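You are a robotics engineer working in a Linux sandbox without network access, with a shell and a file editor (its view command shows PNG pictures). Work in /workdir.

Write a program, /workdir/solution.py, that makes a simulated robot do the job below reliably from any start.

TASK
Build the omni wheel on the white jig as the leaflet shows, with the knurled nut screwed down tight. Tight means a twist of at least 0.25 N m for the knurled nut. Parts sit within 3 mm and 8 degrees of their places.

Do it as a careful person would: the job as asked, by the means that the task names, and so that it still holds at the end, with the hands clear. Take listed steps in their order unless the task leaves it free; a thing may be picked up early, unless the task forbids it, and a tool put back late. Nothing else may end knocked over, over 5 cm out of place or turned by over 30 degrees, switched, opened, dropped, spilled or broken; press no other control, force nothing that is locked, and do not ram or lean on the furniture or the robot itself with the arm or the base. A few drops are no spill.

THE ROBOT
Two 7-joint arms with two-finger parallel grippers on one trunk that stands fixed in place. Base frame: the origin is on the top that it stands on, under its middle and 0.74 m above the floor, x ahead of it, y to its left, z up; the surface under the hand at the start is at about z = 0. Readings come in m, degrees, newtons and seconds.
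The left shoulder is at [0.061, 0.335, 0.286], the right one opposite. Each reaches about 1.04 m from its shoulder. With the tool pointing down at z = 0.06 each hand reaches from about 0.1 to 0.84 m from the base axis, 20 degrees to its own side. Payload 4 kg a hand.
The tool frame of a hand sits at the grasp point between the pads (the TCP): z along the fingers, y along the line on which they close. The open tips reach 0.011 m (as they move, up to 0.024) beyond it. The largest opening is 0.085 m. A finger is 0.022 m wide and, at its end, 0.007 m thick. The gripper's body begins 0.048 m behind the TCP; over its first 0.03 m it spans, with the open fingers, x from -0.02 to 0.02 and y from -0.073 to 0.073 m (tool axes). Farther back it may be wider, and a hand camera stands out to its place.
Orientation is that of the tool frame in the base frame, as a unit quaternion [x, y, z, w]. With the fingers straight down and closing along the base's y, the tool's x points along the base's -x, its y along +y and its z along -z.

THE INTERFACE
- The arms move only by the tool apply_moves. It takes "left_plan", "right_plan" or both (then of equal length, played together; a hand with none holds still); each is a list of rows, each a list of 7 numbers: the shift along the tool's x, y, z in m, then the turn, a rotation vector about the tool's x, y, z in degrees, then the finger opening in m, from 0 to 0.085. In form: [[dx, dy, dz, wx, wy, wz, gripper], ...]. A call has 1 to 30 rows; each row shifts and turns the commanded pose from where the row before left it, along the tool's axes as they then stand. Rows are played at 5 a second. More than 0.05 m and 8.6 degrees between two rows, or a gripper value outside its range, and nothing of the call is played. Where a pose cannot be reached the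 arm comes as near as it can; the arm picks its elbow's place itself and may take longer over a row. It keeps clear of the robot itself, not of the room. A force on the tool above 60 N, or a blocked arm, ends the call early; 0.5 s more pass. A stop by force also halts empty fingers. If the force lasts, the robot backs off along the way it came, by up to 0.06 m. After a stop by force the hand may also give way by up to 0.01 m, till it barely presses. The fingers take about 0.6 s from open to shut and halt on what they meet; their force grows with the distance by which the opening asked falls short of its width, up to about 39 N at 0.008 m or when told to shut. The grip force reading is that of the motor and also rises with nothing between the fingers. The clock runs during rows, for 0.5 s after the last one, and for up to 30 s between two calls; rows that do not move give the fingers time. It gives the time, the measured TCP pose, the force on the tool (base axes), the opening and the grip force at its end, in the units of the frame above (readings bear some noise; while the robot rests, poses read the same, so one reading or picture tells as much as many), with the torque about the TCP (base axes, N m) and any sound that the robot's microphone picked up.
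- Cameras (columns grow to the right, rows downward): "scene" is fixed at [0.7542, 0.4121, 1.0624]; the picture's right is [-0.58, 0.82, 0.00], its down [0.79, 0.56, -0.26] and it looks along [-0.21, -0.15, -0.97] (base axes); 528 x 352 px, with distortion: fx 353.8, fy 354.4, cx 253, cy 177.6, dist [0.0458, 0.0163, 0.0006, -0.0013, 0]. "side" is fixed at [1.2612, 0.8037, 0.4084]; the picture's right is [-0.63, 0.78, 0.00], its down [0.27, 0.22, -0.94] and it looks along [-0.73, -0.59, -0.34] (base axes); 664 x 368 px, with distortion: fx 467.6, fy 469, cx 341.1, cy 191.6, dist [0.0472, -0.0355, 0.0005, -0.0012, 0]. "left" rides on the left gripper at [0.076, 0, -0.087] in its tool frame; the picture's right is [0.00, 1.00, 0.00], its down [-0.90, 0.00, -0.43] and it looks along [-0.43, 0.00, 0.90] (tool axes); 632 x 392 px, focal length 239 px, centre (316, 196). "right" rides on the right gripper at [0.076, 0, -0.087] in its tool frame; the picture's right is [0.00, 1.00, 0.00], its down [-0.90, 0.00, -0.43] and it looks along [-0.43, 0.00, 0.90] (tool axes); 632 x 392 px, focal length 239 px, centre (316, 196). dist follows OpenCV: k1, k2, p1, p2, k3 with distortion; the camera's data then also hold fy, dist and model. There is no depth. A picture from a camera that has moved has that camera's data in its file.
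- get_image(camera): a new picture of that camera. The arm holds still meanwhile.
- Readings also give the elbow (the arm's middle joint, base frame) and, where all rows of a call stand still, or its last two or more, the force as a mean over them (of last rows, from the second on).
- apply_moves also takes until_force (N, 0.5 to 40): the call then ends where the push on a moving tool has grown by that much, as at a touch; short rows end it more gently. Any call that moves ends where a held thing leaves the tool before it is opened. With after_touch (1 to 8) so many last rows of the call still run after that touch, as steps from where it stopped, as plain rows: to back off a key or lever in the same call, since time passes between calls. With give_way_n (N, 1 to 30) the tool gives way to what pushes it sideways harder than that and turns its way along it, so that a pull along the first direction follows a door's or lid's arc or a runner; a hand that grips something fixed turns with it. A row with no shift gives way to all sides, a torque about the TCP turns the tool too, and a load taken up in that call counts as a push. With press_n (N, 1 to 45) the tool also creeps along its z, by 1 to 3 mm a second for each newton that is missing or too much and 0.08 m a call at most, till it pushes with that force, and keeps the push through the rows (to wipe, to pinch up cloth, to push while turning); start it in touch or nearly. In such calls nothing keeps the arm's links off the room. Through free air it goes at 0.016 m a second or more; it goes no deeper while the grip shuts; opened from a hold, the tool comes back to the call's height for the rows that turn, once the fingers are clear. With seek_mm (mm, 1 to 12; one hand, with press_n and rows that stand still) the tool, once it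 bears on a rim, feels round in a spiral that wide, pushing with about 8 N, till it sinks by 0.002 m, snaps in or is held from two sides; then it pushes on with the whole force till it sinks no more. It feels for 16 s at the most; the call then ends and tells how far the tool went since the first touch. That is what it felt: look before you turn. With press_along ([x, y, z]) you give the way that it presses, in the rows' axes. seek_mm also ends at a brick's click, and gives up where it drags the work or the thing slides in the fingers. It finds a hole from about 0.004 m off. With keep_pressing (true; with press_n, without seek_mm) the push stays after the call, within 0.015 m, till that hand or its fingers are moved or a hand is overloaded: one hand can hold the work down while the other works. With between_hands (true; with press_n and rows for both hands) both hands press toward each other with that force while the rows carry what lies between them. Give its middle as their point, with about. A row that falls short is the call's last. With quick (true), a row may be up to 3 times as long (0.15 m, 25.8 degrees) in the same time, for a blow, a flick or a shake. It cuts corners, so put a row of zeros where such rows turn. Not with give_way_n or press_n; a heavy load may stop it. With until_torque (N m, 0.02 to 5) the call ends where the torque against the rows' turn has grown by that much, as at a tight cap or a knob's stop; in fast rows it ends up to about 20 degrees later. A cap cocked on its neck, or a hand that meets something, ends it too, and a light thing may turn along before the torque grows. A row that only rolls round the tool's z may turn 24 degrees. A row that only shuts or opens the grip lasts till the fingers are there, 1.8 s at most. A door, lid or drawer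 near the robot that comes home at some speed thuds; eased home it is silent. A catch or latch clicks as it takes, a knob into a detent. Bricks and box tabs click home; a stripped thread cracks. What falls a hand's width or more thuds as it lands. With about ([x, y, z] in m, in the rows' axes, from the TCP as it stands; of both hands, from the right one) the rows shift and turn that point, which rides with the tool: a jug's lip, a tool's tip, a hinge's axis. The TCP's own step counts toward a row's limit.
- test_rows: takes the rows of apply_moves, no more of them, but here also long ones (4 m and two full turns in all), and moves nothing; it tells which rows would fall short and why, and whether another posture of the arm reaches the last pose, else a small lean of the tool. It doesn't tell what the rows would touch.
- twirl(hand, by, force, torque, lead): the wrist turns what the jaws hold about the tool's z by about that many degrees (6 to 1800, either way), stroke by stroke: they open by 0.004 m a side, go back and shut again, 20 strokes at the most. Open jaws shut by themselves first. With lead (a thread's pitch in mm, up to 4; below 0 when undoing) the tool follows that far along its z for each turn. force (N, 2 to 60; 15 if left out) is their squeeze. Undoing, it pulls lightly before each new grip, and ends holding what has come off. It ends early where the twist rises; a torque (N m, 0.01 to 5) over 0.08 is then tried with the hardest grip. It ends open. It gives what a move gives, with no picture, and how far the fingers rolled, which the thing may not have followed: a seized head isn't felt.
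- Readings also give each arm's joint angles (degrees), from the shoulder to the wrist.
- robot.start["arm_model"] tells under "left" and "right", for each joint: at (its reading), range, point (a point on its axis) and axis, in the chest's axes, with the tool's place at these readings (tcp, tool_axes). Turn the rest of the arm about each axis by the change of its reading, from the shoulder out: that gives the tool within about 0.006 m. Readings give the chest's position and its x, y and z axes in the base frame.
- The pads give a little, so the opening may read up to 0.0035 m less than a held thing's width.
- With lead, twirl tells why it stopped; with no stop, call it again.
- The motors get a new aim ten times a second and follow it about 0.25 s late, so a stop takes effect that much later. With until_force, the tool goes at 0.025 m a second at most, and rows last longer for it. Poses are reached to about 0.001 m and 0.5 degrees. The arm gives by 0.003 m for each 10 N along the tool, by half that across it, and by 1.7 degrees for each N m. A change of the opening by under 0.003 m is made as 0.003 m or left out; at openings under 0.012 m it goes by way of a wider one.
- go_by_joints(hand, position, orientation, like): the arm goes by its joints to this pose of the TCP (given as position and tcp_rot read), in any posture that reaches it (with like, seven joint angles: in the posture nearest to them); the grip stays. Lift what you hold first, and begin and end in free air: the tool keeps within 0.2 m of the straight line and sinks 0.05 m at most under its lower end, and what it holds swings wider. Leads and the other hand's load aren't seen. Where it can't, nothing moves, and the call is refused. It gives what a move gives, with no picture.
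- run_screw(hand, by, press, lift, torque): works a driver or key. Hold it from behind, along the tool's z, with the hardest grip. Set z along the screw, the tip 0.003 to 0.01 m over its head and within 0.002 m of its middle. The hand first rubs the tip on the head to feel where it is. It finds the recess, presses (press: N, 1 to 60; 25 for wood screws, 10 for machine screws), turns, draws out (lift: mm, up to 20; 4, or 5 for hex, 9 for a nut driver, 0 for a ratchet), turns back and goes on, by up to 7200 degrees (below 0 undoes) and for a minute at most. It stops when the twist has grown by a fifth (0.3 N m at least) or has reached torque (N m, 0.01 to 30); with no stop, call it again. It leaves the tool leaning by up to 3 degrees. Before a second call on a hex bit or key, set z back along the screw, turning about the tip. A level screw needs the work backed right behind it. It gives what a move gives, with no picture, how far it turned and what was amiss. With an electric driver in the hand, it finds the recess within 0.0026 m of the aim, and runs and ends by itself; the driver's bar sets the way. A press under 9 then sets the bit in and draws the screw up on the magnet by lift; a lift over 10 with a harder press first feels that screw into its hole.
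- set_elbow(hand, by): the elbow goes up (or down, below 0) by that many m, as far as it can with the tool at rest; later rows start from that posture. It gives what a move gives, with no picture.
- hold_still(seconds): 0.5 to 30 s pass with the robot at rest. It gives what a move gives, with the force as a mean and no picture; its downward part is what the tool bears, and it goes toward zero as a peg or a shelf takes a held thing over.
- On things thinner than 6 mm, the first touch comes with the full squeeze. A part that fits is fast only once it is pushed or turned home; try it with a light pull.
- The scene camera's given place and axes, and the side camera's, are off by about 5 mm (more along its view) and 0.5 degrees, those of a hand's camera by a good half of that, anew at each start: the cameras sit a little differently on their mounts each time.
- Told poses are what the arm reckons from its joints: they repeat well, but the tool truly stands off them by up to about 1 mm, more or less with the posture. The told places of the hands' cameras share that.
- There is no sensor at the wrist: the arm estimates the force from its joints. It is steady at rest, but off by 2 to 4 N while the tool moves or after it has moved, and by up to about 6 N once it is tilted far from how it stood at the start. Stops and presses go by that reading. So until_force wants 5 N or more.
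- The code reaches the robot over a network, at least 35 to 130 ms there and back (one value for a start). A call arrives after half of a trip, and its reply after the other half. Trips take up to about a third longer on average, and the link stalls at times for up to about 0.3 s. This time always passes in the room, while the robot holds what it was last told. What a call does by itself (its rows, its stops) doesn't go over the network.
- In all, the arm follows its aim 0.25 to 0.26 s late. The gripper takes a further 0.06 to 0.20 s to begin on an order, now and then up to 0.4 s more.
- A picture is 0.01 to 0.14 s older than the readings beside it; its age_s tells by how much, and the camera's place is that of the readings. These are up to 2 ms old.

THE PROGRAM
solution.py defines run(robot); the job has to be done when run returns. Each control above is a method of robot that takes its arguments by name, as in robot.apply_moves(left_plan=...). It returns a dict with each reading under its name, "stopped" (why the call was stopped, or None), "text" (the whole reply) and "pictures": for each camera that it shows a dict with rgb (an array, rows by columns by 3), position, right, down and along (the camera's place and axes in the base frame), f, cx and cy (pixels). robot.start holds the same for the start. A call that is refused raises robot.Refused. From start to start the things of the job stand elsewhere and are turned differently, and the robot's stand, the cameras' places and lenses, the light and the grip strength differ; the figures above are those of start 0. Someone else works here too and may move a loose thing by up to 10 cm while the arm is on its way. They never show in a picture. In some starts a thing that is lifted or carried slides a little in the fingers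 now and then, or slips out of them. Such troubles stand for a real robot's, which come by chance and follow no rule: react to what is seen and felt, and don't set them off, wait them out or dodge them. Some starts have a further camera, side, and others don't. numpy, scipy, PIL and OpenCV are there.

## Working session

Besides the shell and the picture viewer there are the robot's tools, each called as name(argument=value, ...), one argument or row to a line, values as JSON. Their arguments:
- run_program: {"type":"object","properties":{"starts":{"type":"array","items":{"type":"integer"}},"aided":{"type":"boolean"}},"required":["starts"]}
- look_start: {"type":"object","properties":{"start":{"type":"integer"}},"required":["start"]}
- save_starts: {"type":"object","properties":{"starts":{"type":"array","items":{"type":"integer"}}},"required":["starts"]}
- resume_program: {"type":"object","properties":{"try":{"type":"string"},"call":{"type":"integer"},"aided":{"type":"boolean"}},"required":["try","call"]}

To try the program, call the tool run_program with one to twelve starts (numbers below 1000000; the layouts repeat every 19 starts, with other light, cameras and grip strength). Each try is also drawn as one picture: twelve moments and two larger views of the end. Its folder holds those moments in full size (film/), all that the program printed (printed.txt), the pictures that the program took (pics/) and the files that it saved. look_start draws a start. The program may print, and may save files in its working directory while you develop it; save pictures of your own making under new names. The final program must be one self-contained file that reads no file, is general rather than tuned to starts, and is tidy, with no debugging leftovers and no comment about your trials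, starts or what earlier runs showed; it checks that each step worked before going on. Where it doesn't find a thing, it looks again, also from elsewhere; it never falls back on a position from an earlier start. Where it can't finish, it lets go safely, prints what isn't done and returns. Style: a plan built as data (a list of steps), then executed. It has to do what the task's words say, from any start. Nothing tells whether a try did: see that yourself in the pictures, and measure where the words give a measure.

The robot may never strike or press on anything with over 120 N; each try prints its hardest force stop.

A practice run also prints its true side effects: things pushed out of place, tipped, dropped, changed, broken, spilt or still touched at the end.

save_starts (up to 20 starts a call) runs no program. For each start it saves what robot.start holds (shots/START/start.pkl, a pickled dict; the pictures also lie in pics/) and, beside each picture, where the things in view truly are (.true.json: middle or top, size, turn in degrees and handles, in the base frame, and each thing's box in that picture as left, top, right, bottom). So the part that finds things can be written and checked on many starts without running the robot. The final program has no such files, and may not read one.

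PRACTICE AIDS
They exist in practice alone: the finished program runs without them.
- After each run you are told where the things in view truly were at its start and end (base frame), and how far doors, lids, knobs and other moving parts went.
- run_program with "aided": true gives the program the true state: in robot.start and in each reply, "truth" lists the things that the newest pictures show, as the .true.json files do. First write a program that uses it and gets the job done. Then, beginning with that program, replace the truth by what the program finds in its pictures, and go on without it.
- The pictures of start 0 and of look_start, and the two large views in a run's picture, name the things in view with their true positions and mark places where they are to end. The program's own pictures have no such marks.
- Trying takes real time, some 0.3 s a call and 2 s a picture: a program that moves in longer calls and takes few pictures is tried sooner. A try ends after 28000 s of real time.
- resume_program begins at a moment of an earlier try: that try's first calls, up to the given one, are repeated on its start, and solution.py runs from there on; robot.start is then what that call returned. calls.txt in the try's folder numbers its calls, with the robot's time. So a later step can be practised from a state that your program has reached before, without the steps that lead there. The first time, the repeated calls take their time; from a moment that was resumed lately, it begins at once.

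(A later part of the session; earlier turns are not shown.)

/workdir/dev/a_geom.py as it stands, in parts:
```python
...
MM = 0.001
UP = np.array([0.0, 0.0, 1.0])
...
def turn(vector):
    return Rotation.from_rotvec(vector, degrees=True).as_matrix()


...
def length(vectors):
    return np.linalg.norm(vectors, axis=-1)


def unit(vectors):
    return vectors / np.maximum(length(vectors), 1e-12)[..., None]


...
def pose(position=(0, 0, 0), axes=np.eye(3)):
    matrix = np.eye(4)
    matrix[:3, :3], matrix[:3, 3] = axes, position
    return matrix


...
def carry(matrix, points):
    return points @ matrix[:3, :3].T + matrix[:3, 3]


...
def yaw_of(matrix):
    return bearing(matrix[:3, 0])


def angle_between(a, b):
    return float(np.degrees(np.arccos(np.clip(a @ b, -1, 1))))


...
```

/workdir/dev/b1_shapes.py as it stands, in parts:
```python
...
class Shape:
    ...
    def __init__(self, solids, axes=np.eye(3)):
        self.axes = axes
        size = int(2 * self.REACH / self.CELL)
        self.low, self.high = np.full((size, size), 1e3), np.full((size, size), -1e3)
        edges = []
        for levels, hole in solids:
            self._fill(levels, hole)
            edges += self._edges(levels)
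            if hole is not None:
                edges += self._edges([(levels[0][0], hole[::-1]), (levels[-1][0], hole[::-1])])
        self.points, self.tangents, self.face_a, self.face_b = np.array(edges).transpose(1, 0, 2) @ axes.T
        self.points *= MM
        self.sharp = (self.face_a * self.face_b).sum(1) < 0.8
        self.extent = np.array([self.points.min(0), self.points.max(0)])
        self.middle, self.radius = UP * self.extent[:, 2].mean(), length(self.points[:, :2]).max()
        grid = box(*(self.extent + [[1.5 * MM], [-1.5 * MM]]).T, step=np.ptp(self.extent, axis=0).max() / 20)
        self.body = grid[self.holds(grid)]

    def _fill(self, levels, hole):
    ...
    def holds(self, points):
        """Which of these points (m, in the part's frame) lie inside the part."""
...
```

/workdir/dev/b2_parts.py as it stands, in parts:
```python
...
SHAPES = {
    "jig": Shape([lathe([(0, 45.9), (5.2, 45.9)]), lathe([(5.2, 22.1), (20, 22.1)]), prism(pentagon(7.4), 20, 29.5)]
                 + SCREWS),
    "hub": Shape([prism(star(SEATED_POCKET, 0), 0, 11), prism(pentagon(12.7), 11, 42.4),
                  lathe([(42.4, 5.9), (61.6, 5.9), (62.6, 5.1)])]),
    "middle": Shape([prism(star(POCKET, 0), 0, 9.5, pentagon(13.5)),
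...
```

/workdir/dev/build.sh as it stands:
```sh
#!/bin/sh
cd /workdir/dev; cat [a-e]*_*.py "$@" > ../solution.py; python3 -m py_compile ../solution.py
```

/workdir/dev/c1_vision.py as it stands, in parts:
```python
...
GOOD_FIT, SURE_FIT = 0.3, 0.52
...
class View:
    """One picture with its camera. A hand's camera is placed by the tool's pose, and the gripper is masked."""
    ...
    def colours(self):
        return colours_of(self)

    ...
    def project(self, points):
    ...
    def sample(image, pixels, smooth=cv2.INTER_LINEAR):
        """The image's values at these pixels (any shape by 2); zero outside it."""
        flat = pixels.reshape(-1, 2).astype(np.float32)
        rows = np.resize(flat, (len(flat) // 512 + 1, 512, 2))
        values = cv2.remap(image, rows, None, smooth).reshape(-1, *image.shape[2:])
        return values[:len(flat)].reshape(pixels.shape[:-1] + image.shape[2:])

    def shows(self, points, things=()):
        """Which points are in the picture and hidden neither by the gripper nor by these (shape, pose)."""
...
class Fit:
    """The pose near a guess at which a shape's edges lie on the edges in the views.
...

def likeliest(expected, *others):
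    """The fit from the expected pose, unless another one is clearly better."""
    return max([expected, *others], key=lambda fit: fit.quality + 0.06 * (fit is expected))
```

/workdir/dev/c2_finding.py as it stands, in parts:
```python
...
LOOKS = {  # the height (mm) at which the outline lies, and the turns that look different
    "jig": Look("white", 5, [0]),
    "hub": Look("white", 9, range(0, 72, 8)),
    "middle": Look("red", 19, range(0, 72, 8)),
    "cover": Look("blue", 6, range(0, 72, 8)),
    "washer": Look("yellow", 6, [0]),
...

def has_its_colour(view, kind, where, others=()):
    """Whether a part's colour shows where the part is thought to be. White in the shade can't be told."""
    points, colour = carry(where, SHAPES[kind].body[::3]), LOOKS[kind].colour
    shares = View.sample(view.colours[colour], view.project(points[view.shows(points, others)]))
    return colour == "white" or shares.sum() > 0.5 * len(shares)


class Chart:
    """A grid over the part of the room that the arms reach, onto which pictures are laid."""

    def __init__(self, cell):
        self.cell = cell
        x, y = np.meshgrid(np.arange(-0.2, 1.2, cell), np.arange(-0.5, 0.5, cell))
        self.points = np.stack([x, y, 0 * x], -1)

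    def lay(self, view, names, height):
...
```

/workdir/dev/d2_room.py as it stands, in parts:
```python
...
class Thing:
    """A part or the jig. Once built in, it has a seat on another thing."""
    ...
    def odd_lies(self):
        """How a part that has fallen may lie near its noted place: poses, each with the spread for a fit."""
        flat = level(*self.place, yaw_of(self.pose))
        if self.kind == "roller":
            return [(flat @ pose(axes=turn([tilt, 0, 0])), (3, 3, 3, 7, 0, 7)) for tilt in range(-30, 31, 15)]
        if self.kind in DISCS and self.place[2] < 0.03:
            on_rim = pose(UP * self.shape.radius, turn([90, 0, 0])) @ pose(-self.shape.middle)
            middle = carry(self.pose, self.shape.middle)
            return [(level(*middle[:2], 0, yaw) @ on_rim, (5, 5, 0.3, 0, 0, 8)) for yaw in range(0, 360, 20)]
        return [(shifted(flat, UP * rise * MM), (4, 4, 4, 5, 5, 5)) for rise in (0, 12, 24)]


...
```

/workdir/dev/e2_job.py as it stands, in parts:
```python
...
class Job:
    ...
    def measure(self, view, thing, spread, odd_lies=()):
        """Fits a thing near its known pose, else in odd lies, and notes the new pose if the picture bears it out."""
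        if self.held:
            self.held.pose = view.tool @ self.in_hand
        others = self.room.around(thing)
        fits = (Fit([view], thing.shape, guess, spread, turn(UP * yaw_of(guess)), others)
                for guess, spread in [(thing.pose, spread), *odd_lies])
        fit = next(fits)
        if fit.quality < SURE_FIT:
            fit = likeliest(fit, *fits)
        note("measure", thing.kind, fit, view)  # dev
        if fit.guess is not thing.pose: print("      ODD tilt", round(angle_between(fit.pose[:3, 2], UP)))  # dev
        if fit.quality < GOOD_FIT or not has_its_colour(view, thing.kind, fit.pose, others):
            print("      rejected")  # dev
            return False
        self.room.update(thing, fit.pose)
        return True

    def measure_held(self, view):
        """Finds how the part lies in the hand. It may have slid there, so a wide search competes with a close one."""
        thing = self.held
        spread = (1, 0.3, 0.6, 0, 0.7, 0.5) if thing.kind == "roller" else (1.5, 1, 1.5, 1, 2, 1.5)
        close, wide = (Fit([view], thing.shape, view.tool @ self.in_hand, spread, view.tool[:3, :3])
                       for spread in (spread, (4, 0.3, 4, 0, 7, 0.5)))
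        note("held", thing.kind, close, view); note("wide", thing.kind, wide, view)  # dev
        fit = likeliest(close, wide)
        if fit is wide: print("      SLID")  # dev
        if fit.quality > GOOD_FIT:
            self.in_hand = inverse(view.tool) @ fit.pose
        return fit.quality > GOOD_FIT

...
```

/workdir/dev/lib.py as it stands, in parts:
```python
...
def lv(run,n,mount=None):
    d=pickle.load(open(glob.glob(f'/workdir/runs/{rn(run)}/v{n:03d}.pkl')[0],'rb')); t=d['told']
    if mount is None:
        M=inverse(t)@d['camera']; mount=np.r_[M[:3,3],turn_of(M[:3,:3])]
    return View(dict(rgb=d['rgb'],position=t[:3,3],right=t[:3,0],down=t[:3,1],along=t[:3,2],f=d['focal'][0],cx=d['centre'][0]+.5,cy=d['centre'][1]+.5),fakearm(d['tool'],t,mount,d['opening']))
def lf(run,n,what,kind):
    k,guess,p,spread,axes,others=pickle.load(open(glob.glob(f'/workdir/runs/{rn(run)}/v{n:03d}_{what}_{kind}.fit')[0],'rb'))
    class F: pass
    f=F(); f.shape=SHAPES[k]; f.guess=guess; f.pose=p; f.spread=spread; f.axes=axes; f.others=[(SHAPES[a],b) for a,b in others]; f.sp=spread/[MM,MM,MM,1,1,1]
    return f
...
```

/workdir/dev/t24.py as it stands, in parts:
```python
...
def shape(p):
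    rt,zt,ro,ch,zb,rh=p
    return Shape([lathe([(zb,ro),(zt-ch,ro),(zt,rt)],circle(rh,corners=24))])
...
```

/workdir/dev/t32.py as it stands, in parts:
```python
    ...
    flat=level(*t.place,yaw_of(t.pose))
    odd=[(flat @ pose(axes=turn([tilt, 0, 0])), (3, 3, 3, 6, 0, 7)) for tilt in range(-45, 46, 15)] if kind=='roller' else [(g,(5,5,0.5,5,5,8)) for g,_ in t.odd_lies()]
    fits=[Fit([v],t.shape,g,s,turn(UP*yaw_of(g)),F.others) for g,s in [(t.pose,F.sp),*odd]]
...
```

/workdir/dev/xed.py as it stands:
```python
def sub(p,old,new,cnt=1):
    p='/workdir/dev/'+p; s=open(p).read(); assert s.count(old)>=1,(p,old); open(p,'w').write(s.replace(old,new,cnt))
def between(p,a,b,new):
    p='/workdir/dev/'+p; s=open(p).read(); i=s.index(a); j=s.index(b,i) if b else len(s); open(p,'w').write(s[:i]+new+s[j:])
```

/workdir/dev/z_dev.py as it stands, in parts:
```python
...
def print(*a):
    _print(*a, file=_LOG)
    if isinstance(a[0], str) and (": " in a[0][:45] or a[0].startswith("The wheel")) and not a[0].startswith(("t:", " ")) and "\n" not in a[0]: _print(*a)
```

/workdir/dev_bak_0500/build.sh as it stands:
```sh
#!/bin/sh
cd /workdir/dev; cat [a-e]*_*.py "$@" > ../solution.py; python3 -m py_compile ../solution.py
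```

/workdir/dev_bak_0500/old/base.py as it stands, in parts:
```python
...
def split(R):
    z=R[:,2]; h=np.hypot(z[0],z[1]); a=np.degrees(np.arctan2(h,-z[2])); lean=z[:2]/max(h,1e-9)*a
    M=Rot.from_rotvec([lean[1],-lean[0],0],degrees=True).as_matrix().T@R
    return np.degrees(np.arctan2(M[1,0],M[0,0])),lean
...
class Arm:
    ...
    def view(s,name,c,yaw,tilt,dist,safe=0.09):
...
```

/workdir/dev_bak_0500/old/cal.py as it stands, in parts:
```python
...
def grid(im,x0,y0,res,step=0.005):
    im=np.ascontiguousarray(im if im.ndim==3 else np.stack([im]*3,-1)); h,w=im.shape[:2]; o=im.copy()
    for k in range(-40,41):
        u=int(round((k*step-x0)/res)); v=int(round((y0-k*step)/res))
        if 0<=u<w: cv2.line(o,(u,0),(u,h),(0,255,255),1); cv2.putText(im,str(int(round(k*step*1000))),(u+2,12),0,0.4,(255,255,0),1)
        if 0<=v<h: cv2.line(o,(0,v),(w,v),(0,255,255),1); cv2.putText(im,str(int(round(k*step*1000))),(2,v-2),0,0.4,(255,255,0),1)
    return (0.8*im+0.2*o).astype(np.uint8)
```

View /workdir/t.png

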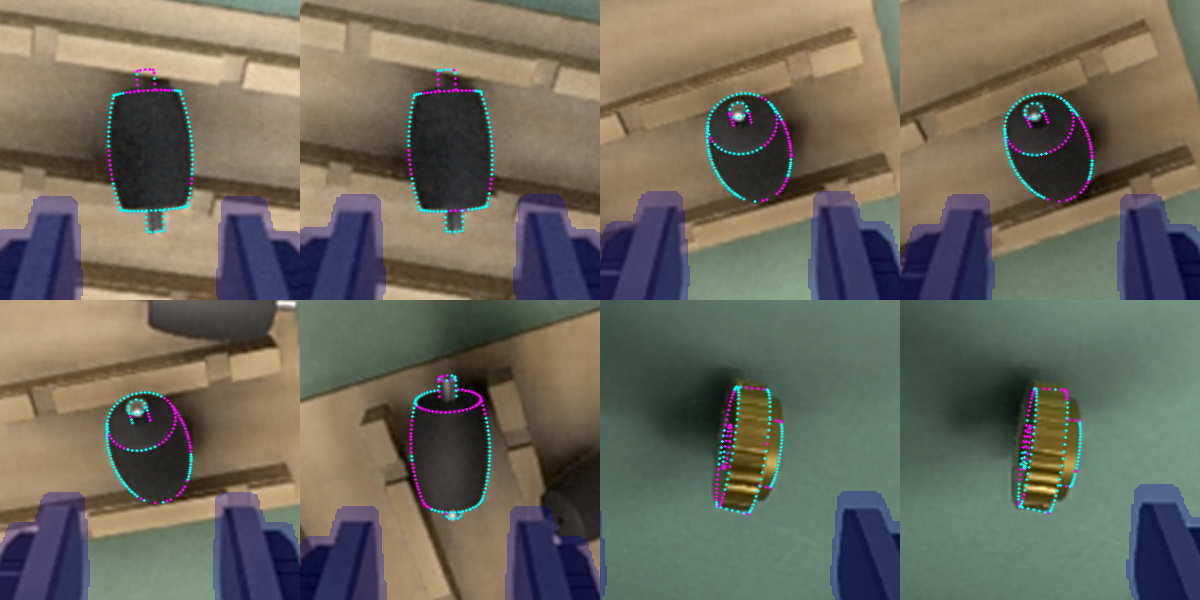

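```bash
cd /workdir/dev; cat > /tmp/e.py <<'E'
from xed import *
between('c2_finding.py','def has_its_colour','class Chart','''def colour_share(kind, fit):
    """How much of a fitted part shows the part's colour. White in the shade can't be told."""
    (view,), colour = fit.views, LOOKS[kind].colour
    points = carry(fit.pose, fit.shape.skin)
    shares = View.sample(view.colours[colour], view.project(points[view.shows(points, fit.others)]))
    return 1.0 if colour == "white" else float(shares.sum() / max(len(shares), 1))


''')
sub('b1_shapes.py','''        self.body = grid[self.holds(grid)]
''','''        inward = -MM * unit(self.face_a + self.face_b)
        self.body, self.skin = grid[self.holds(grid)], (self.points + inward)[self.holds(self.points + 3 * inward)][::3]
''')
between('c1_vision.py','def likeliest',None,'''def likeliest(fits, worth=lambda fit: fit.quality):
    """The first fit, which is the one from the expected pose, unless another one is clearly better."""
    return max(fits, key=lambda fit: worth(fit) + 0.06 * (fit is fits[0]))


''')
sub('e2_job.py','fit = likeliest(close, wide)','fit = likeliest([close, wide])')
sub('e2_job.py','''        if fit.quality < SURE_FIT:
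            fit = likeliest(fit, *fits)
''','''        if worth(fit) < SURE_FIT:
            fit = likeliest([fit, *fits], worth)
''')
sub('e2_job.py','''bears it out."""
        if self.held:''','''bears it out."""
        def worth(fit):
            return fit.quality * colour_share(thing.kind, fit) ** 3

        if self.held:''')
sub('e2_job.py','not has_its_colour(view, thing.kind, fit.pose, others)','colour_share(thing.kind, fit) < 0.5')
sub('d2_room.py','(3, 3, 3, 7, 0, 7)) for tilt in range(-30, 31, 15)]','(3, 3, 3, 6, 0, 7)) for tilt in range(-45, 46, 15)]')
sub('d2_room.py','(5, 5, 0.3, 0, 0, 8)) for yaw in range(0, 360, 20)]','(5, 5, 0.5, 3, 3, 8)) for yaw in range(0, 360, 20)]')
E
PYTHONPATH=. python3 /tmp/e.py; sh build.sh z_dev.py; cd ..; cat > dev/t33.py <<'E'
import sys; sys.path.insert(0,'dev')
from lib import *
from multiprocessing import Pool
cv2.setNumThreads(1)
def one(f):
    run=f.split('/')[-2]; b=os.path.basename(f)[:-4].split('_'); n=int(b[0][1:]); kind=b[2]
    v=lv(run,n); F=lf(run,n,'measure',kind); t=Thing(kind,F.guess)
    worth=lambda fit: fit.quality*colour_share(kind,fit)**3
    f0=Fit([v],t.shape,t.pose,F.sp,turn(UP*yaw_of(t.pose)),F.others); loose=F.sp[0]>2.5; best=f0; w2=0
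    if loose:
        fits=[Fit([v],t.shape,g,s,turn(UP*yaw_of(g)),F.others) for g,s in t.odd_lies()]
        w2=max(map(worth,fits))
        if worth(f0)<SURE_FIT: best=likeliest([f0,*fits],worth)
    return run,n,kind,loose,f0.quality,colour_share(kind,f0),worth(f0),w2,best is not f0,angle_between(best.pose[:3,2],UP),length(best.pose[:3,3]-f0.pose[:3,3])*1000
fs=sorted(f for r in ('013','020') for f in glob.glob(f'/workdir/runs/{r}_*/v*_measure_*.fit'))
print(len(fs),os.cpu_count())
with Pool(min(8,os.cpu_count())) as p: R=p.map(one,fs,chunksize=8)
pickle.dump(R,open('/tmp/R33.pkl','wb'))
for kind in SHAPES:
    for loose in (True,False):
        r=[x for x in R if x[2]==kind and x[3]==loose and x[4]>GOOD_FIT]
        if r: print(kind,loose,len(r),'q',np.percentile([x[4] for x in r],[0,5,50]).round(2),'share',np.percentile([x[5] for x in r],[0,5,50]).round(2),'odd-own',np.percentile([x[7]-x[6] for x in r],[50,95,100]).round(2))
for x in R:
    if x[8] or (x[5]<0.6 and x[4]>GOOD_FIT): print([round(y,2) if isinstance(y,float) else y for y in x])
E
export OMP_NUM_THREADS=1 OPENBLAS_NUM_THREADS=1; time python3 dev/t33.py
```

```text
1336 2
jig False 20 q [0.58 0.61 0.69] share [1. 1. 1.] odd-own [-0.69 -0.61 -0.58]
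hub True 20 q [0.55 0.58 0.68] share [1. 1. 1.] odd-own [0.   0.01 0.01]
hub False 285 q [0.35 0.5  0.68] share [1. 1. 1.] odd-own [-0.68 -0.5  -0.35]
middle True 33 q [0.44 0.48 0.62] share [0.94 0.94 0.98] odd-own [0.   0.01 0.01]
middle False 243 q [0.48 0.59 0.69] share [0.89 0.94 0.97] odd-own [-0.62 -0.5  -0.41]
cover True 40 q [0.55 0.57 0.66] share [0.93 0.94 0.98] odd-own [0.01 0.01 0.01]
cover False 23 q [0.61 0.63 0.72] share [0.01 0.01 0.95] odd-own [-0.61 -0.   -0.  ]
washer True 32 q [0.63 0.66 0.75] share [1. 1. 1.] odd-own [-0.63 -0.55 -0.5 ]
washer False 20 q [0.69 0.7  0.78] share [0.96 0.96 0.97] odd-own [-0.72 -0.64 -0.61]
nut True 40 q [0.38 0.42 0.57] share [0.74 0.75 0.99] odd-own [-0.26 -0.13 -0.07]
nut False 132 q [0.47 0.52 0.65] share [0.87 0.96 0.98] odd-own [-0.6  -0.49 -0.46]
roller True 200 q [0.42 0.48 0.61] share [0.9  0.92 0.94] odd-own [0.02 0.04 0.06]
roller False 200 q [0.33 0.44 0.61] share [0.83 0.87 0.94] odd-own [-0.48 -0.29 -0.25]
['020_start191', 49, 'cover', np.False_, 0.64, 0.01, 0.0, 0, False, 0.57, np.float64(0.0)]
['020_start191', 50, 'cover', np.False_, 0.69, 0.01, 0.0, 0, False, 0.34, np.float64(0.0)]
['020_start191', 51, 'cover', np.False_, 0.64, 0.01, 0.0, 0, False, 0.59, np.float64(0.0)]
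real	2m11.627s
user	4m0.481s
sys	0m17.486s
```

```bash
cd /workdir/dev; sh build.sh z_dev.py z_drop.py; python3 -m pyflakes ../solution.py 2>&1 | head
```

```text
python3.13: No module named pyflakes
```

run_program(
  starts=[300,307,311,316],
)

```text
start 300: the program ran to its end; ended at 1194 s after 719 calls; force stops 0; side effects: none; picture: runs/023_start300/film.png
truly, at the start (base frame, m): hub plate middle [0.508, 0.32, 0.031], turned -163.0 degrees; middle plate middle [0.762, 0.135, 0.013], turned 177.0 degrees; cover plate middle [0.753, 0.304, 0.004], turned 44.0 degrees; thrust washer middle [0.85, 0.02, 0.004], turned -128.0 degrees; wheel roller middle [0.365, 0.259, 0.018], turned 180.0 degrees; wheel roller middle [0.312, 0.259, 0.018], turned 180.0 degrees; wheel roller middle [0.261, 0.259, 0.018], turned 180.0 degrees; wheel roller middle [0.208, 0.259, 0.018], turned 180.0 degrees; wheel roller middle [0.156, 0.259, 0.018], turned 180.0 degrees; wheel roller middle [0.365, 0.175, 0.018], turned 180.0 degrees; wheel roller middle [0.312, 0.175, 0.018], turned 180.0 degrees; wheel roller middle [0.261, 0.175, 0.018], turned 180.0 degrees; wheel roller middle [0.208, 0.175, 0.018], turned 180.0 degrees; wheel roller middle [0.156, 0.175, 0.018], turned 180.0 degrees; knurled nut middle [0.443, 0.076, 0.007], turned -56.0 degrees; leaflet middle [0.551, -0.147, 0.133], turned -176.0 degrees
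truly, at the end (base frame, m): hub plate middle [0.507, 0.202, 0.051], turned 180.0 degrees; middle plate middle [0.505, 0.202, 0.044], turned 180.0 degrees; cover plate middle [0.506, 0.203, 0.06], turned 36.0 degrees; thrust washer middle [0.505, 0.202, 0.068], turned -116.0 degrees; wheel roller middle [0.489, 0.25, 0.028], turned -72.0 degrees; wheel roller middle [0.489, 0.154, 0.028], turned 72.0 degrees; wheel roller middle [0.465, 0.232, 0.053], turned -36.0 degrees; wheel roller middle [0.15, -0.035, 0.012], turned 43.0 degrees; wheel roller middle [0.555, 0.201, 0.053], turned 179.0 degrees; wheel roller middle [0.545, 0.231, 0.028], turned 36.0 degrees; wheel roller middle [0.454, 0.202, 0.028], turned 180.0 degrees; wheel roller middle [0.521, 0.249, 0.053], turned -108.0 degrees; wheel roller middle [0.464, 0.172, 0.053], turned -144.0 degrees; wheel roller middle [0.52, 0.154, 0.053], turned -72.0 degrees; knurled nut middle [0.505, 0.202, 0.079], turned 65.0 degrees; leaflet middle [0.551, -0.147, 0.133], turned -176.0 degrees
hub plate on the jig: the part slipped out of the fingers
roller 1 in the hub plate: the part slipped out of the fingers
roller 3 in the hub plate: the part slipped out of the fingers
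roller 4 in the hub plate: the part slipped out of the fingers
roller 4 in the hub plate: the roller doesn't go in
roller 5 in the hub plate: the part slipped out of the fingers
middle plate on the hub: the part slipped out of the fingers
roller 1 in the middle plate: the part slipped out of the fingers
roller 3 in the middle plate: the part slipped out of the fingers
roller 4 in the middle plate: the part slipped out of the fingers
washer on the stud: the part slipped out of the fingers
nut started on the stud: the part slipped out of the fingers
The wheel is built and its nut is tight.

start 307: the program ran to its end; ended at 1105 s after 664 calls; force stops 0; side effects: none; picture: runs/023_start307/film.png
truly, at the start (base frame, m): hub plate middle [0.237, -0.143, 0.031], turned 112.0 degrees; middle plate middle [0.488, -0.077, 0.013], turned -155.0 degrees; cover plate middle [0.252, -0.309, 0.004], turned -82.0 degrees; thrust washer middle [0.461, -0.293, 0.004], turned 56.0 degrees; wheel roller middle [0.636, -0.259, 0.018], turned 0.0 degrees; wheel roller middle [0.688, -0.259, 0.018], turned 0.0 degrees; wheel roller middle [0.74, -0.259, 0.018], turned 0.0 degrees; wheel roller middle [0.792, -0.259, 0.018], turned 0.0 degrees; wheel roller middle [0.844, -0.259, 0.018], turned 0.0 degrees; wheel roller middle [0.636, -0.175, 0.018], turned 0.0 degrees; wheel roller middle [0.688, -0.175, 0.018], turned 0.0 degrees; wheel roller middle [0.74, -0.175, 0.018], turned 0.0 degrees; wheel roller middle [0.792, -0.175, 0.018], turned 0.0 degrees; wheel roller middle [0.844, -0.175, 0.018], turned 0.0 degrees; knurled nut middle [0.077, -0.169, 0.007], turned -2.0 degrees; leaflet middle [0.514, 0.158, 0.133], turned -1.0 degrees
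truly, at the end (base frame, m): hub plate middle [0.496, -0.203, 0.051], turned 143.0 degrees; middle plate middle [0.495, -0.202, 0.044], turned -145.0 degrees; cover plate middle [0.495, -0.204, 0.06], turned -73.0 degrees; thrust washer middle [0.495, -0.203, 0.068], turned 59.0 degrees; wheel roller middle [0.511, -0.154, 0.028], turned 71.0 degrees; wheel roller middle [0.454, -0.231, 0.028], turned 35.0 degrees; wheel roller middle [0.536, -0.174, 0.053], turned 35.0 degrees; wheel roller middle [0.445, -0.201, 0.053], turned -1.0 degrees; wheel roller middle [0.535, -0.233, 0.053], turned 143.0 degrees; wheel roller middle [0.546, -0.203, 0.028], turned -1.0 degrees; wheel roller middle [0.455, -0.172, 0.028], turned 143.0 degrees; wheel roller middle [0.51, -0.25, 0.028], turned 107.0 degrees; wheel roller middle [0.481, -0.154, 0.053], turned 107.0 degrees; wheel roller middle [0.479, -0.25, 0.053], turned -109.0 degrees; knurled nut middle [0.495, -0.202, 0.079], turned 123.0 degrees; leaflet middle [0.514, 0.158, 0.133], turned -1.0 degrees
roller 2 in the hub plate: the part slipped out of the fingers
roller 3 in the hub plate: the part slipped out of the fingers
roller 4 in the hub plate: the part slipped out of the fingers
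roller 5 in the hub plate: the part slipped out of the fingers
middle plate on the hub: the part slipped out of the fingers
roller 1 in the middle plate: the part slipped out of the fingers
roller 2 in the middle plate: the part slipped out of the fingers
cover plate on the middle plate: the part slipped out of the fingers
washer on the stud: the part slipped out of the fingers
nut started on the stud: the part slipped out of the fingers
The wheel is built and its nut is tight.

start 311: the program ran to its end; ended at 937 s after 630 calls; force stops 0; side effects: none; picture: runs/023_start311/film.png
truly, at the start (base frame, m): hub plate middle [0.413, -0.312, 0.031], turned -61.0 degrees; middle plate middle [0.416, -0.117, 0.013], turned 86.0 degrees; cover plate middle [0.006, -0.162, 0.004], turned -140.0 degrees; thrust washer middle [0.215, -0.333, 0.004], turned -114.0 degrees; wheel roller middle [0.636, -0.259, 0.018], turned 0.0 degrees; wheel roller middle [0.689, -0.259, 0.018], turned 0.0 degrees; wheel roller middle [0.74, -0.259, 0.018], turned 0.0 degrees; wheel roller middle [0.793, -0.259, 0.018], turned 0.0 degrees; wheel roller middle [0.845, -0.259, 0.018], turned 0.0 degrees; wheel roller middle [0.636, -0.175, 0.018], turned 0.0 degrees; wheel roller middle [0.689, -0.175, 0.018], turned 0.0 degrees; wheel roller middle [0.74, -0.175, 0.018], turned 0.0 degrees; wheel roller middle [0.793, -0.175, 0.018], turned 0.0 degrees; wheel roller middle [0.845, -0.175, 0.018], turned 0.0 degrees; knurled nut middle [0.16, -0.074, 0.007], turned -54.0 degrees; leaflet middle [0.463, 0.094, 0.133], turned -2.0 degrees
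truly, at the end (base frame, m): hub plate middle [0.495, -0.2, 0.051], turned -74.0 degrees; middle plate middle [0.495, -0.202, 0.044], turned 69.0 degrees; cover plate middle [0.006, -0.162, 0.004], turned -140.0 degrees; thrust washer middle [0.215, -0.333, 0.004], turned -114.0 degrees; wheel roller middle [0.512, -0.155, 0.028], turned -111.0 degrees; wheel roller middle [0.455, -0.17, 0.028], turned 142.0 degrees; wheel roller middle [0.537, -0.174, 0.053], turned 33.0 degrees; wheel roller middle [0.445, -0.199, 0.053], turned -3.0 degrees; wheel roller middle [0.647, -0.262, 0.017], turned 83.0 degrees; wheel roller middle [0.545, -0.204, 0.028], turned -2.0 degrees; wheel roller middle [0.669, -0.028, 0.012], turned 68.0 degrees; wheel roller middle [0.509, -0.25, 0.028], turned -74.0 degrees; wheel roller middle [0.482, -0.153, 0.053], turned 105.0 degrees; wheel roller middle [0.477, -0.249, 0.053], turned 69.0 degrees; knurled nut middle [0.16, -0.074, 0.007], turned -54.0 degrees; leaflet middle [0.463, 0.094, 0.133], turned -2.0 degrees
hub plate on the jig: the part slipped out of the fingers
roller 2 in the hub plate: the part slipped out of the fingers
roller 3 in the hub plate: the part slipped out of the fingers
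roller 4 in the hub plate: the roller can't be reached
roller 4 in the hub plate: the roller can't be reached
roller 4 in the hub plate: the roller can't be reached
roller 4 in the hub plate: the roller can't be reached
roller 4 in the hub plate: the roller can't be reached
roller 4 in the hub plate: the roller can't be reached
roller 4 in the middle plate: the part slipped out of the fingers
roller 5 in the middle plate: the part slipped out of the fingers
roller 5 in the middle plate: the fingers met something beside the roller
roller 5 in the middle plate: the fingers met something beside the roller
roller 5 in the middle plate: the fingers met something beside the roller
roller 5 in the middle plate: the fingers met something beside the roller
roller 5 in the middle plate: the fingers met something beside the roller
roller 5 in the middle plate: the fingers met something beside the roller
roller 5 in the middle plate: the fingers met something beside the roller
Not done: roller 5 in the middle plate; cover plate on the middle plate; washer on the stud; nut started on the stud; nut screwed down tight.

start 316: the program ran to its end; ended at 1116 s after 657 calls; force stops 0; side effects: none; picture: runs/023_start316/film.png
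truly, at the start (base frame, m): hub plate middle [0.607, 0.298, 0.031], turned 103.0 degrees; middle plate middle [0.694, 0.077, 0.013], turned 145.0 degrees; cover plate middle [0.878, 0.244, 0.004], turned 11.0 degrees; thrust washer middle [1.0, 0.28, 0.004], turned -118.0 degrees; wheel roller middle [0.415, 0.259, 0.018], turned 180.0 degrees; wheel roller middle [0.362, 0.259, 0.018], turned 180.0 degrees; wheel roller middle [0.311, 0.259, 0.018], turned 180.0 degrees; wheel roller middle [0.258, 0.259, 0.018], turned 180.0 degrees; wheel roller middle [0.206, 0.259, 0.018], turned 180.0 degrees; wheel roller middle [0.415, 0.175, 0.018], turned 180.0 degrees; wheel roller middle [0.362, 0.175, 0.018], turned 180.0 degrees; wheel roller middle [0.311, 0.175, 0.018], turned 180.0 degrees; wheel roller middle [0.258, 0.175, 0.018], turned 180.0 degrees; wheel roller middle [0.206, 0.175, 0.018], turned 180.0 degrees; knurled nut middle [0.764, 0.219, 0.007], turned -83.0 degrees; leaflet middle [0.466, -0.166, 0.133], turned 172.0 degrees
truly, at the end (base frame, m): hub plate middle [0.555, 0.2, 0.051], turned 107.0 degrees; middle plate middle [0.555, 0.202, 0.044], turned 179.0 degrees; cover plate middle [0.557, 0.203, 0.06], turned 35.0 degrees; thrust washer middle [0.555, 0.202, 0.068], turned -108.0 degrees; wheel roller middle [0.54, 0.25, 0.028], turned 107.0 degrees; wheel roller middle [0.539, 0.154, 0.028], turned 71.0 degrees; wheel roller middle [0.571, 0.249, 0.053], turned -108.0 degrees; wheel roller middle [0.514, 0.173, 0.053], turned -144.0 degrees; wheel roller middle [0.606, 0.201, 0.053], turned 180.0 degrees; wheel roller middle [0.596, 0.231, 0.028], turned 35.0 degrees; wheel roller middle [0.505, 0.202, 0.028], turned 179.0 degrees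; wheel roller middle [0.595, 0.172, 0.028], turned 144.0 degrees; wheel roller middle [0.515, 0.232, 0.053], turned -37.0 degrees; wheel roller middle [0.57, 0.154, 0.053], turned -72.0 degrees; knurled nut middle [0.555, 0.202, 0.079], turned 41.0 degrees; leaflet middle [0.466, -0.166, 0.133], turned 172.0 degrees
hub plate on the jig: the part slipped out of the fingers
roller 1 in the hub plate: the part slipped out of the fingers
roller 2 in the hub plate: the part slipped out of the fingers
roller 3 in the hub plate: the part slipped out of the fingers
roller 4 in the hub plate: the part slipped out of the fingers
roller 3 in the middle plate: the part slipped out of the fingers
roller 5 in the middle plate: the part slipped out of the fingers
washer on the stud: the part slipped out of the fingers
nut started on the stud: the part slipped out of the fingers
nut started on the stud: the nut isn't where it was
The wheel is built and its nut is tight.
```

```bash
cd /workdir; awk '/STEP roller 3 in the hub/,/STEP middle/' runs/023_start300/log.txt | grep -v "lower\|down\|^survey" | cut -c1-170 | head -120
```

```text
STEP roller 3 in the hub plate 187.1
  v37 measure roller [311.5 175.   17.9] yaw -0.6 d [-0.3 -0.  -0.1  0.   0.  -2.4] q 0.53 n 136
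    gripped roller (0, True) err [-0.3  0.1 -0.1] F [1.8, -0.4, 0.8] w 0.0231 g 34.2 t 195.7 [ -8  46 -56 133  69  39 -11]
INJECT carry roller at [0.34  0.18  0.061]
    None [0.3388 0.1806 0.0793] 0.0 201.7
roller 3 in the hub plate: the part slipped out of the fingers
  snap v38
  v39 measure hub [505.6 202.1  19.8] yaw 35.5 d [ 0.4 -0.1  0.3 -0.1  0.   0.1] q 0.57 n 943
  v39 measure roller [455.3 201.8  27.6] yaw 179.4 d [-0.2  0.7 -0.   0.   0.  -0.1] q 0.25 n 111
      rejected
  v40 measure hub [505. 202.  20.] yaw 35.3 d [-0.5  0.3  0.2 -0.  -0.  -0.3] q 0.67 n 1017
  v40 measure roller [455.1 201.2  27.8] yaw 179.2 d [-0.7  1.4 -0.1 -0.1  0.  -0. ] q 0.33 n 108
      rejected
  v41 measure hub [505.1 202.1  19.3] yaw 35.5 d [ 0.1 -0.  -0.8  0.1  0.   0.2] q 0.62 n 941
  v41 measure roller [455.  203.6  27.1] yaw 179.5 d [-0.4 -1.  -0.1  0.   0.   0. ] q 0.21 n 108
      rejected
  v42 measure hub [505.3 202.4  19.6] yaw 35.5 d [ 0.3  0.2  0.3 -0.1  0.   0. ] q 0.57 n 995
  v42 measure roller [455.1 202.1  27.4] yaw 179.6 d [-0.4  0.8 -0.   0.   0.   0.1] q 0.12 n 113
      rejected
leaflet 0.8195802569389343 [ 0.557 -0.146  0.   ] -176.00000000000003
     id [('washer', 0.58), ('nut', 0.7)]
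     id [('middle', 0.62), ('middle', 0.3)]
     id [('washer', 0.76), ('nut', 0.5)]
  v46 measure roller [341.3 177.6  21. ] yaw 175.2 d [ 1.3 -1.4  3.  -5.7  0.   9.8] q 0.56 n 137
      ODD tilt 36
  v47 measure roller [341.5 181.   21.2] yaw 174.9 d [ 0.2 -3.4  0.2  0.   0.  -0.3] q 0.43 n 139
    gripped roller (36, True) err [ 0.4 -0.3 -0.4] F [-1.1, -1.8, 1.4] w 0.0231 g 34.1 t 244.6 [ 15  68 -63 109  65  93 -17]
  v48 held roller [454.6 202.8  73.7] yaw -0.7 d [-0.2  0.3 -1.3  0.  -0.5 -0. ] q 0.60 n 81
  v48 wide roller [454.3 202.1  74.6] yaw -0.7 d [ 0.4  0.3 -2.2  0.  -0.1 -0. ] q 0.64 n 79
  v48 measure hub [504.9 201.8  19.5] yaw 35.4 d [-0.6 -0.3 -0.   0.   0.1 -0. ] q 0.58 n 828
    WIGGLE (0.0, 1.6, 0.0)  err [0.9 0.2 0.4] F [0.2, 0.0, 0.7] w 0.0231 g 33.1 t 256.1 
    let go roller  err [ 0.3  0.1 -0.6] F [0.4, -1.4, 0.6] w 0.0287 g 0.0 t 258.1 [-23  64 -75 129  97  67 -17]
  v49 measure hub [505.1 201.7  19.7] yaw 36.7 d [ 0.1 -0.1  0.2 -0.   0.   1.2] q 0.61 n 906
  v49 measure roller [454.3 200.9  27.5] yaw -179.6 d [ 0.2  0.3 -0.1  0.   0.  -0.3] q 0.65 n 115
   seat miss [ 0.21  0.27 -0.14]
STEP roller 4 in the hub plate 260.8
  v50 measure roller [311.5 259.   17.9] yaw -0.5 d [-0.3 -1.2 -0.1  0.   0.  -0.2] q 0.56 n 141
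    gripped roller (0, True) err [ 0.2 -0.  -0.4] F [-0.8, -1.3, 0.8] w 0.0231 g 33.5 t 267.4 [-32  65 -81 139  79  65 -12]
INJECT lift roller at [0.312 0.259 0.058]
    None [0.3116 0.2588 0.0761] 0.0 272.3
roller 4 in the hub plate: the part slipped out of the fingers
  snap v51
  v52 measure hub [505.4 201.3  20.2] yaw 36.5 d [-0.  -0.5  0.5 -0.1 -0.  -0.1] q 0.67 n 652
  v52 measure roller [491.  152.8  28.4] yaw -107.3 d [ 0.   0.8  0.2 -0.   0.   0.2] q 0.17 n 111
      rejected
  v53 measure hub [504.9 201.6  19.8] yaw 36.7 d [-0.2  0.6 -0.3  0.  -0.1  0.2] q 0.68 n 898
  v53 measure roller [490.9 152.8  27.7] yaw -107.4 d [ 0.2  1.2 -0.1 -0.   0.  -0.1] q 0.20 n 109
      rejected
  v54 measure hub [505.  201.5  19.7] yaw 36.7 d [ 0.1 -0.2 -0.1  0.1  0.1 -0.1] q 0.67 n 979
  v54 measure roller [490.6 153.4  27.6] yaw -107.4 d [-0.4  0.6 -0.1 -0.   0.  -0.1] q 0.30 n 112
      rejected
  v55 measure hub [504.9 201.9  19.5] yaw 36.6 d [ 0.2  0.4 -0.2 -0.   0.1 -0. ] q 0.60 n 895
  v55 measure roller [488.7 153.5  27.4] yaw -107.3 d [ 0.5 -1.  -0.   0.   0.   0.1] q 0.31 n 110
      rejected
leaflet 0.828292727470398 [ 0.552 -0.146  0.   ] -176.00000000000003
     id [('washer', 0.54), ('nut', 0.71)]
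     id [('middle', 0.61), ('middle', 0.27)]
     id [('washer', 0.77), ('nut', 0.48)]
  v59 measure roller [312.4 258.9  18. ] yaw 0.7 d [ -0.3  -1.4   0.  -18.6   0.   -1.5] q 0.62 n 140
      ODD tilt 19
    gripped roller (19, True) err [-0.3  0.2  0.2] F [0.1, -2.0, 0.8] w 0.0231 g 34.0 t 310.7 [-159  -40 -133  142  -74   48    0]
  v60 held roller [493.  152.9  71.1] yaw 72.6 d [ 2.6  0.2  0.9  0.  -0.1  0.2] q 0.31 n 88
  v60 wide roller [488.9 154.4  69.8] yaw 72.5 d [-1.8  0.3  2.3  0.  15.8  0.3] q 0.54 n 86
      SLID
  v60 measure hub [505.  201.7  19.9] yaw 36.6 d [-0.1 -0.3  0.5  0.  -0.   0. ] q 0.67 n 774
    WIGGLE (0.0, 1.6, 0.0)  err [ 0.1 -0.3  2.7] F [-2.9, -2.3, 8.0] w 0.0231 g 33.9 t 326.2 
    WIGGLE (1.0, 0.0, 0.0)  err [ 0.1 -0.4  2.6] F [-3.0, -2.1, 7.8] w 0.0231 g 33.6 t 328.2 
  v61 held roller [489.7 152.8  72.2] yaw 72.5 d [0.  0.1 0.  0.  0.  0.2] q 0.52 n 83
  v61 wide roller [491.6 151.7  74. ] yaw 72.6 d [ 1.6  0.1 -2.3  0.   3.2  0.1] q 0.52 n 75
  v61 measure hub [505.2 201.8  20. ] yaw 36.5 d [ 0.2 -0.   0.   0.  -0.1 -0.1] q 0.66 n 790
    WIGGLE (0.0, 1.6, 0.0)  err [-0.2 -0.5  2.5] F [-4.6, -2.4, 9.3] w 0.0231 g 34.1 t 338.1 
    WIGGLE (1.0, 0.0, 0.0)  err [-0.2 -0.5  2.1] F [-3.6, -3.1, 8.5] w 0.0231 g 33.2 t 340.1 
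  v62 held roller [489.8 154.2  72.8] yaw 72.2 d [-0.1 -0.   0.   0.   0.1  0.1] q 0.49 n 83
  v62 wide roller [491.7 153.1  74.5] yaw 72.4 d [ 1.5 -0.1 -2.3  0.   3.2 -0.1] q 0.51 n 73
  v62 measure hub [505.  202.1  20.2] yaw 36.5 d [ 0.   0.3  0.2  0.  -0.  -0. ] q 0.66 n 795
    WIGGLE (0.0, 1.6, 0.0)  err [-0.9 -0.9  1.5] F [-2.4, -2.5, 4.8] w 0.0231 g 34.0 t 349.9 
    WIGGLE (0.0, 1.6, 0.0)  err [-0.4 -1.5  2.8] F [-3.9, -2.8, 7.8] w 0.0231 g 33.4 t 353.4 
    WIGGLE (1.0, 0.0, 0.0)  err [-0.3 -1.5  2.4] F [-3.9, -4.3, 7.6] w 0.0231 g 34.2 t 355.3 
  v63 held roller [489.5 152.9  72.6] yaw 72.3 d [-0.1  0.   0.   0.   0.1  0.1] q 0.49 n 83
  v63 wide roller [491.6 151.7  74.5] yaw 72.5 d [ 1.6 -0.  -2.5  0.   3.3 -0.1] q 0.50 n 73
  v63 measure hub [505.3 201.7  19.9] yaw 36.6 d [ 0.  -0.5 -0.2 -0.   0.   0.1] q 0.66 n 797
    WIGGLE (0.0, 1.6, 0.0)  err [ 0.4 -0.3  3.3] F [-2.3, -1.3, 9.0] w 0.0231 g 33.8 t 365.1 
    WIGGLE (1.0, 0.0, 0.0)  err [ 0.4 -0.5  3.2] F [-2.6, -0.5, 7.9] w 0.0231 g 33.7 t 367.1 
roller 4 in the hub plate: the roller doesn't go in
  snap v64
  v65 held roller [519.1  69.8  51.1] yaw 65.6 d [-0.  -0.1  0.   0.   0.2 -0.1] q 0.60 n 83
  v65 wide roller [521.2  68.9  53. ] yaw 65.6 d [ 1.6 -0.1 -2.4  0.   3.4 -0.2] q 0.63 n 72
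    let go roller  err [ 0.2 -0.   0.2] F [0.1, -0.9, 1.4] w 0.029 g 0.1 t 379.4 [-140  -62 -148   64  -28   78   14]
  v66 measure hub [505.5 202.4  20.2] yaw 36.4 d [ 0.5  0.5  0.3  0.  -0.1 -0.3] q 0.73 n 550
  v66 measure roller [490.4 154.4  28. ] yaw -107.5 d [-0.3  0.2  0.  -0.   0.   0.1] q 0.26 n 56
      rejected
  v67 measure hub [505.5 201.6  20. ] yaw 36.3 d [-0.5 -0.6 -0.2 -0.  -0.  -0. ] q 0.69 n 869
  v67 measure roller [491.  153.   27.7] yaw -107.7 d [ 0.2  0.9 -0.1  0.   0.  -0.1] q 0.18 n 110
      rejected
  v68 measure hub [505.6 202.3  19.8] yaw 36.4 d [ 0.5  0.5 -0.2  0.1  0.1  0.1] q 0.69 n 969
  v68 measure roller [491.2 154.1  27.6] yaw -107.7 d [-0.3  0.9 -0.  -0.   0.  -0.1] q 0.29 n 109
      rejected
  v69 measure hub [505.3 202.4  19.5] yaw 36.3 d [-0.1  0.3 -0.3 -0.1  0.1 -0.1] q 0.62 n 889
  v69 measure roller [489.  154.2  27.5] yaw -107.6 d [ 0.4 -0.9 -0.   0.   0.   0.1] q 0.28 n 110
      rejected
leaflet 0.8211550712585449 [ 0.552 -0.151  0.   ] -176.00000000000003
     id [('washer', 0.53), ('nut', 0.7)]
     id [('middle', 0.6), ('middle', 0.27)]
     id [('washer', 0.76), ('nut', 0.51)]
  v73 measure roller [523.6  67.7  11.9] yaw 66.1 d [-0.7 -0.3 -0.1  0.   0.  -0.4] q 0.54 n 141
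    gripped roller (0, True) err [ 0.1 -0.7  0.3] F [-1.0, -1.4, 0.8] w 0.0231 g 33.8 t 417.3 [-127  -57 -133   87  -47   57   31]
  v74 held roller [488.3 154.5  72.3] yaw 71.8 d [-1.7  0.3  0.5  0.   0.5  0.1] q 0.57 n 84
  v74 wide roller [488.  154.8  71.8] yaw 71.9 d [-2.1  0.3  1.   0.   0.7  0. ] q 0.59 n 84
  v74 measure hub [505.2 202.1  19.8] yaw 36.3 d [-0.3 -0.2  0.3 -0.  -0.  -0. ] q 0.66 n 780
    let go roller  err [ 0.2 -0.2  0.1] F [-0.4, -1.9, 2.0] w 0.029 g 0.1 t 427.8 [-115  -58 -122   96  -37   53   20]
  v75 measure hub [505.  202.2  19.8] yaw 36.5 d [-0.1  0.2  0.   0.  -0.   0.2] q 0.69 n 877
  v75 measure roller [490.4 154.1  27.6] yaw -107.7 d [-0.3  0.5 -0.1  0.   0.  -0.2] q 0.64 n 114
   seat miss [-0.27  0.52 -0.08]
STEP roller 5 in the hub plate 430.3
  v76 measure roller [261.  175.5  18. ] yaw 0.5 d [ 0.5  0.7 -0.   0.   0.  -1.5] q 0.61 n 139
    gripped roller (0, True) err [-0.  -0.2 -0.7] F [-2.3, 1.1, 1.4] w 0.0231 g 33.7 t 438.4 [-131  -30 -158  141  -45   15  104]
INJECT lift roller at [0.262 0.175 0.058]
    None [0.2621 0.175  0.0755] 0.0 443.4
roller 5 in the hub plate: the part slipped out of the fingers
  snap v77
```

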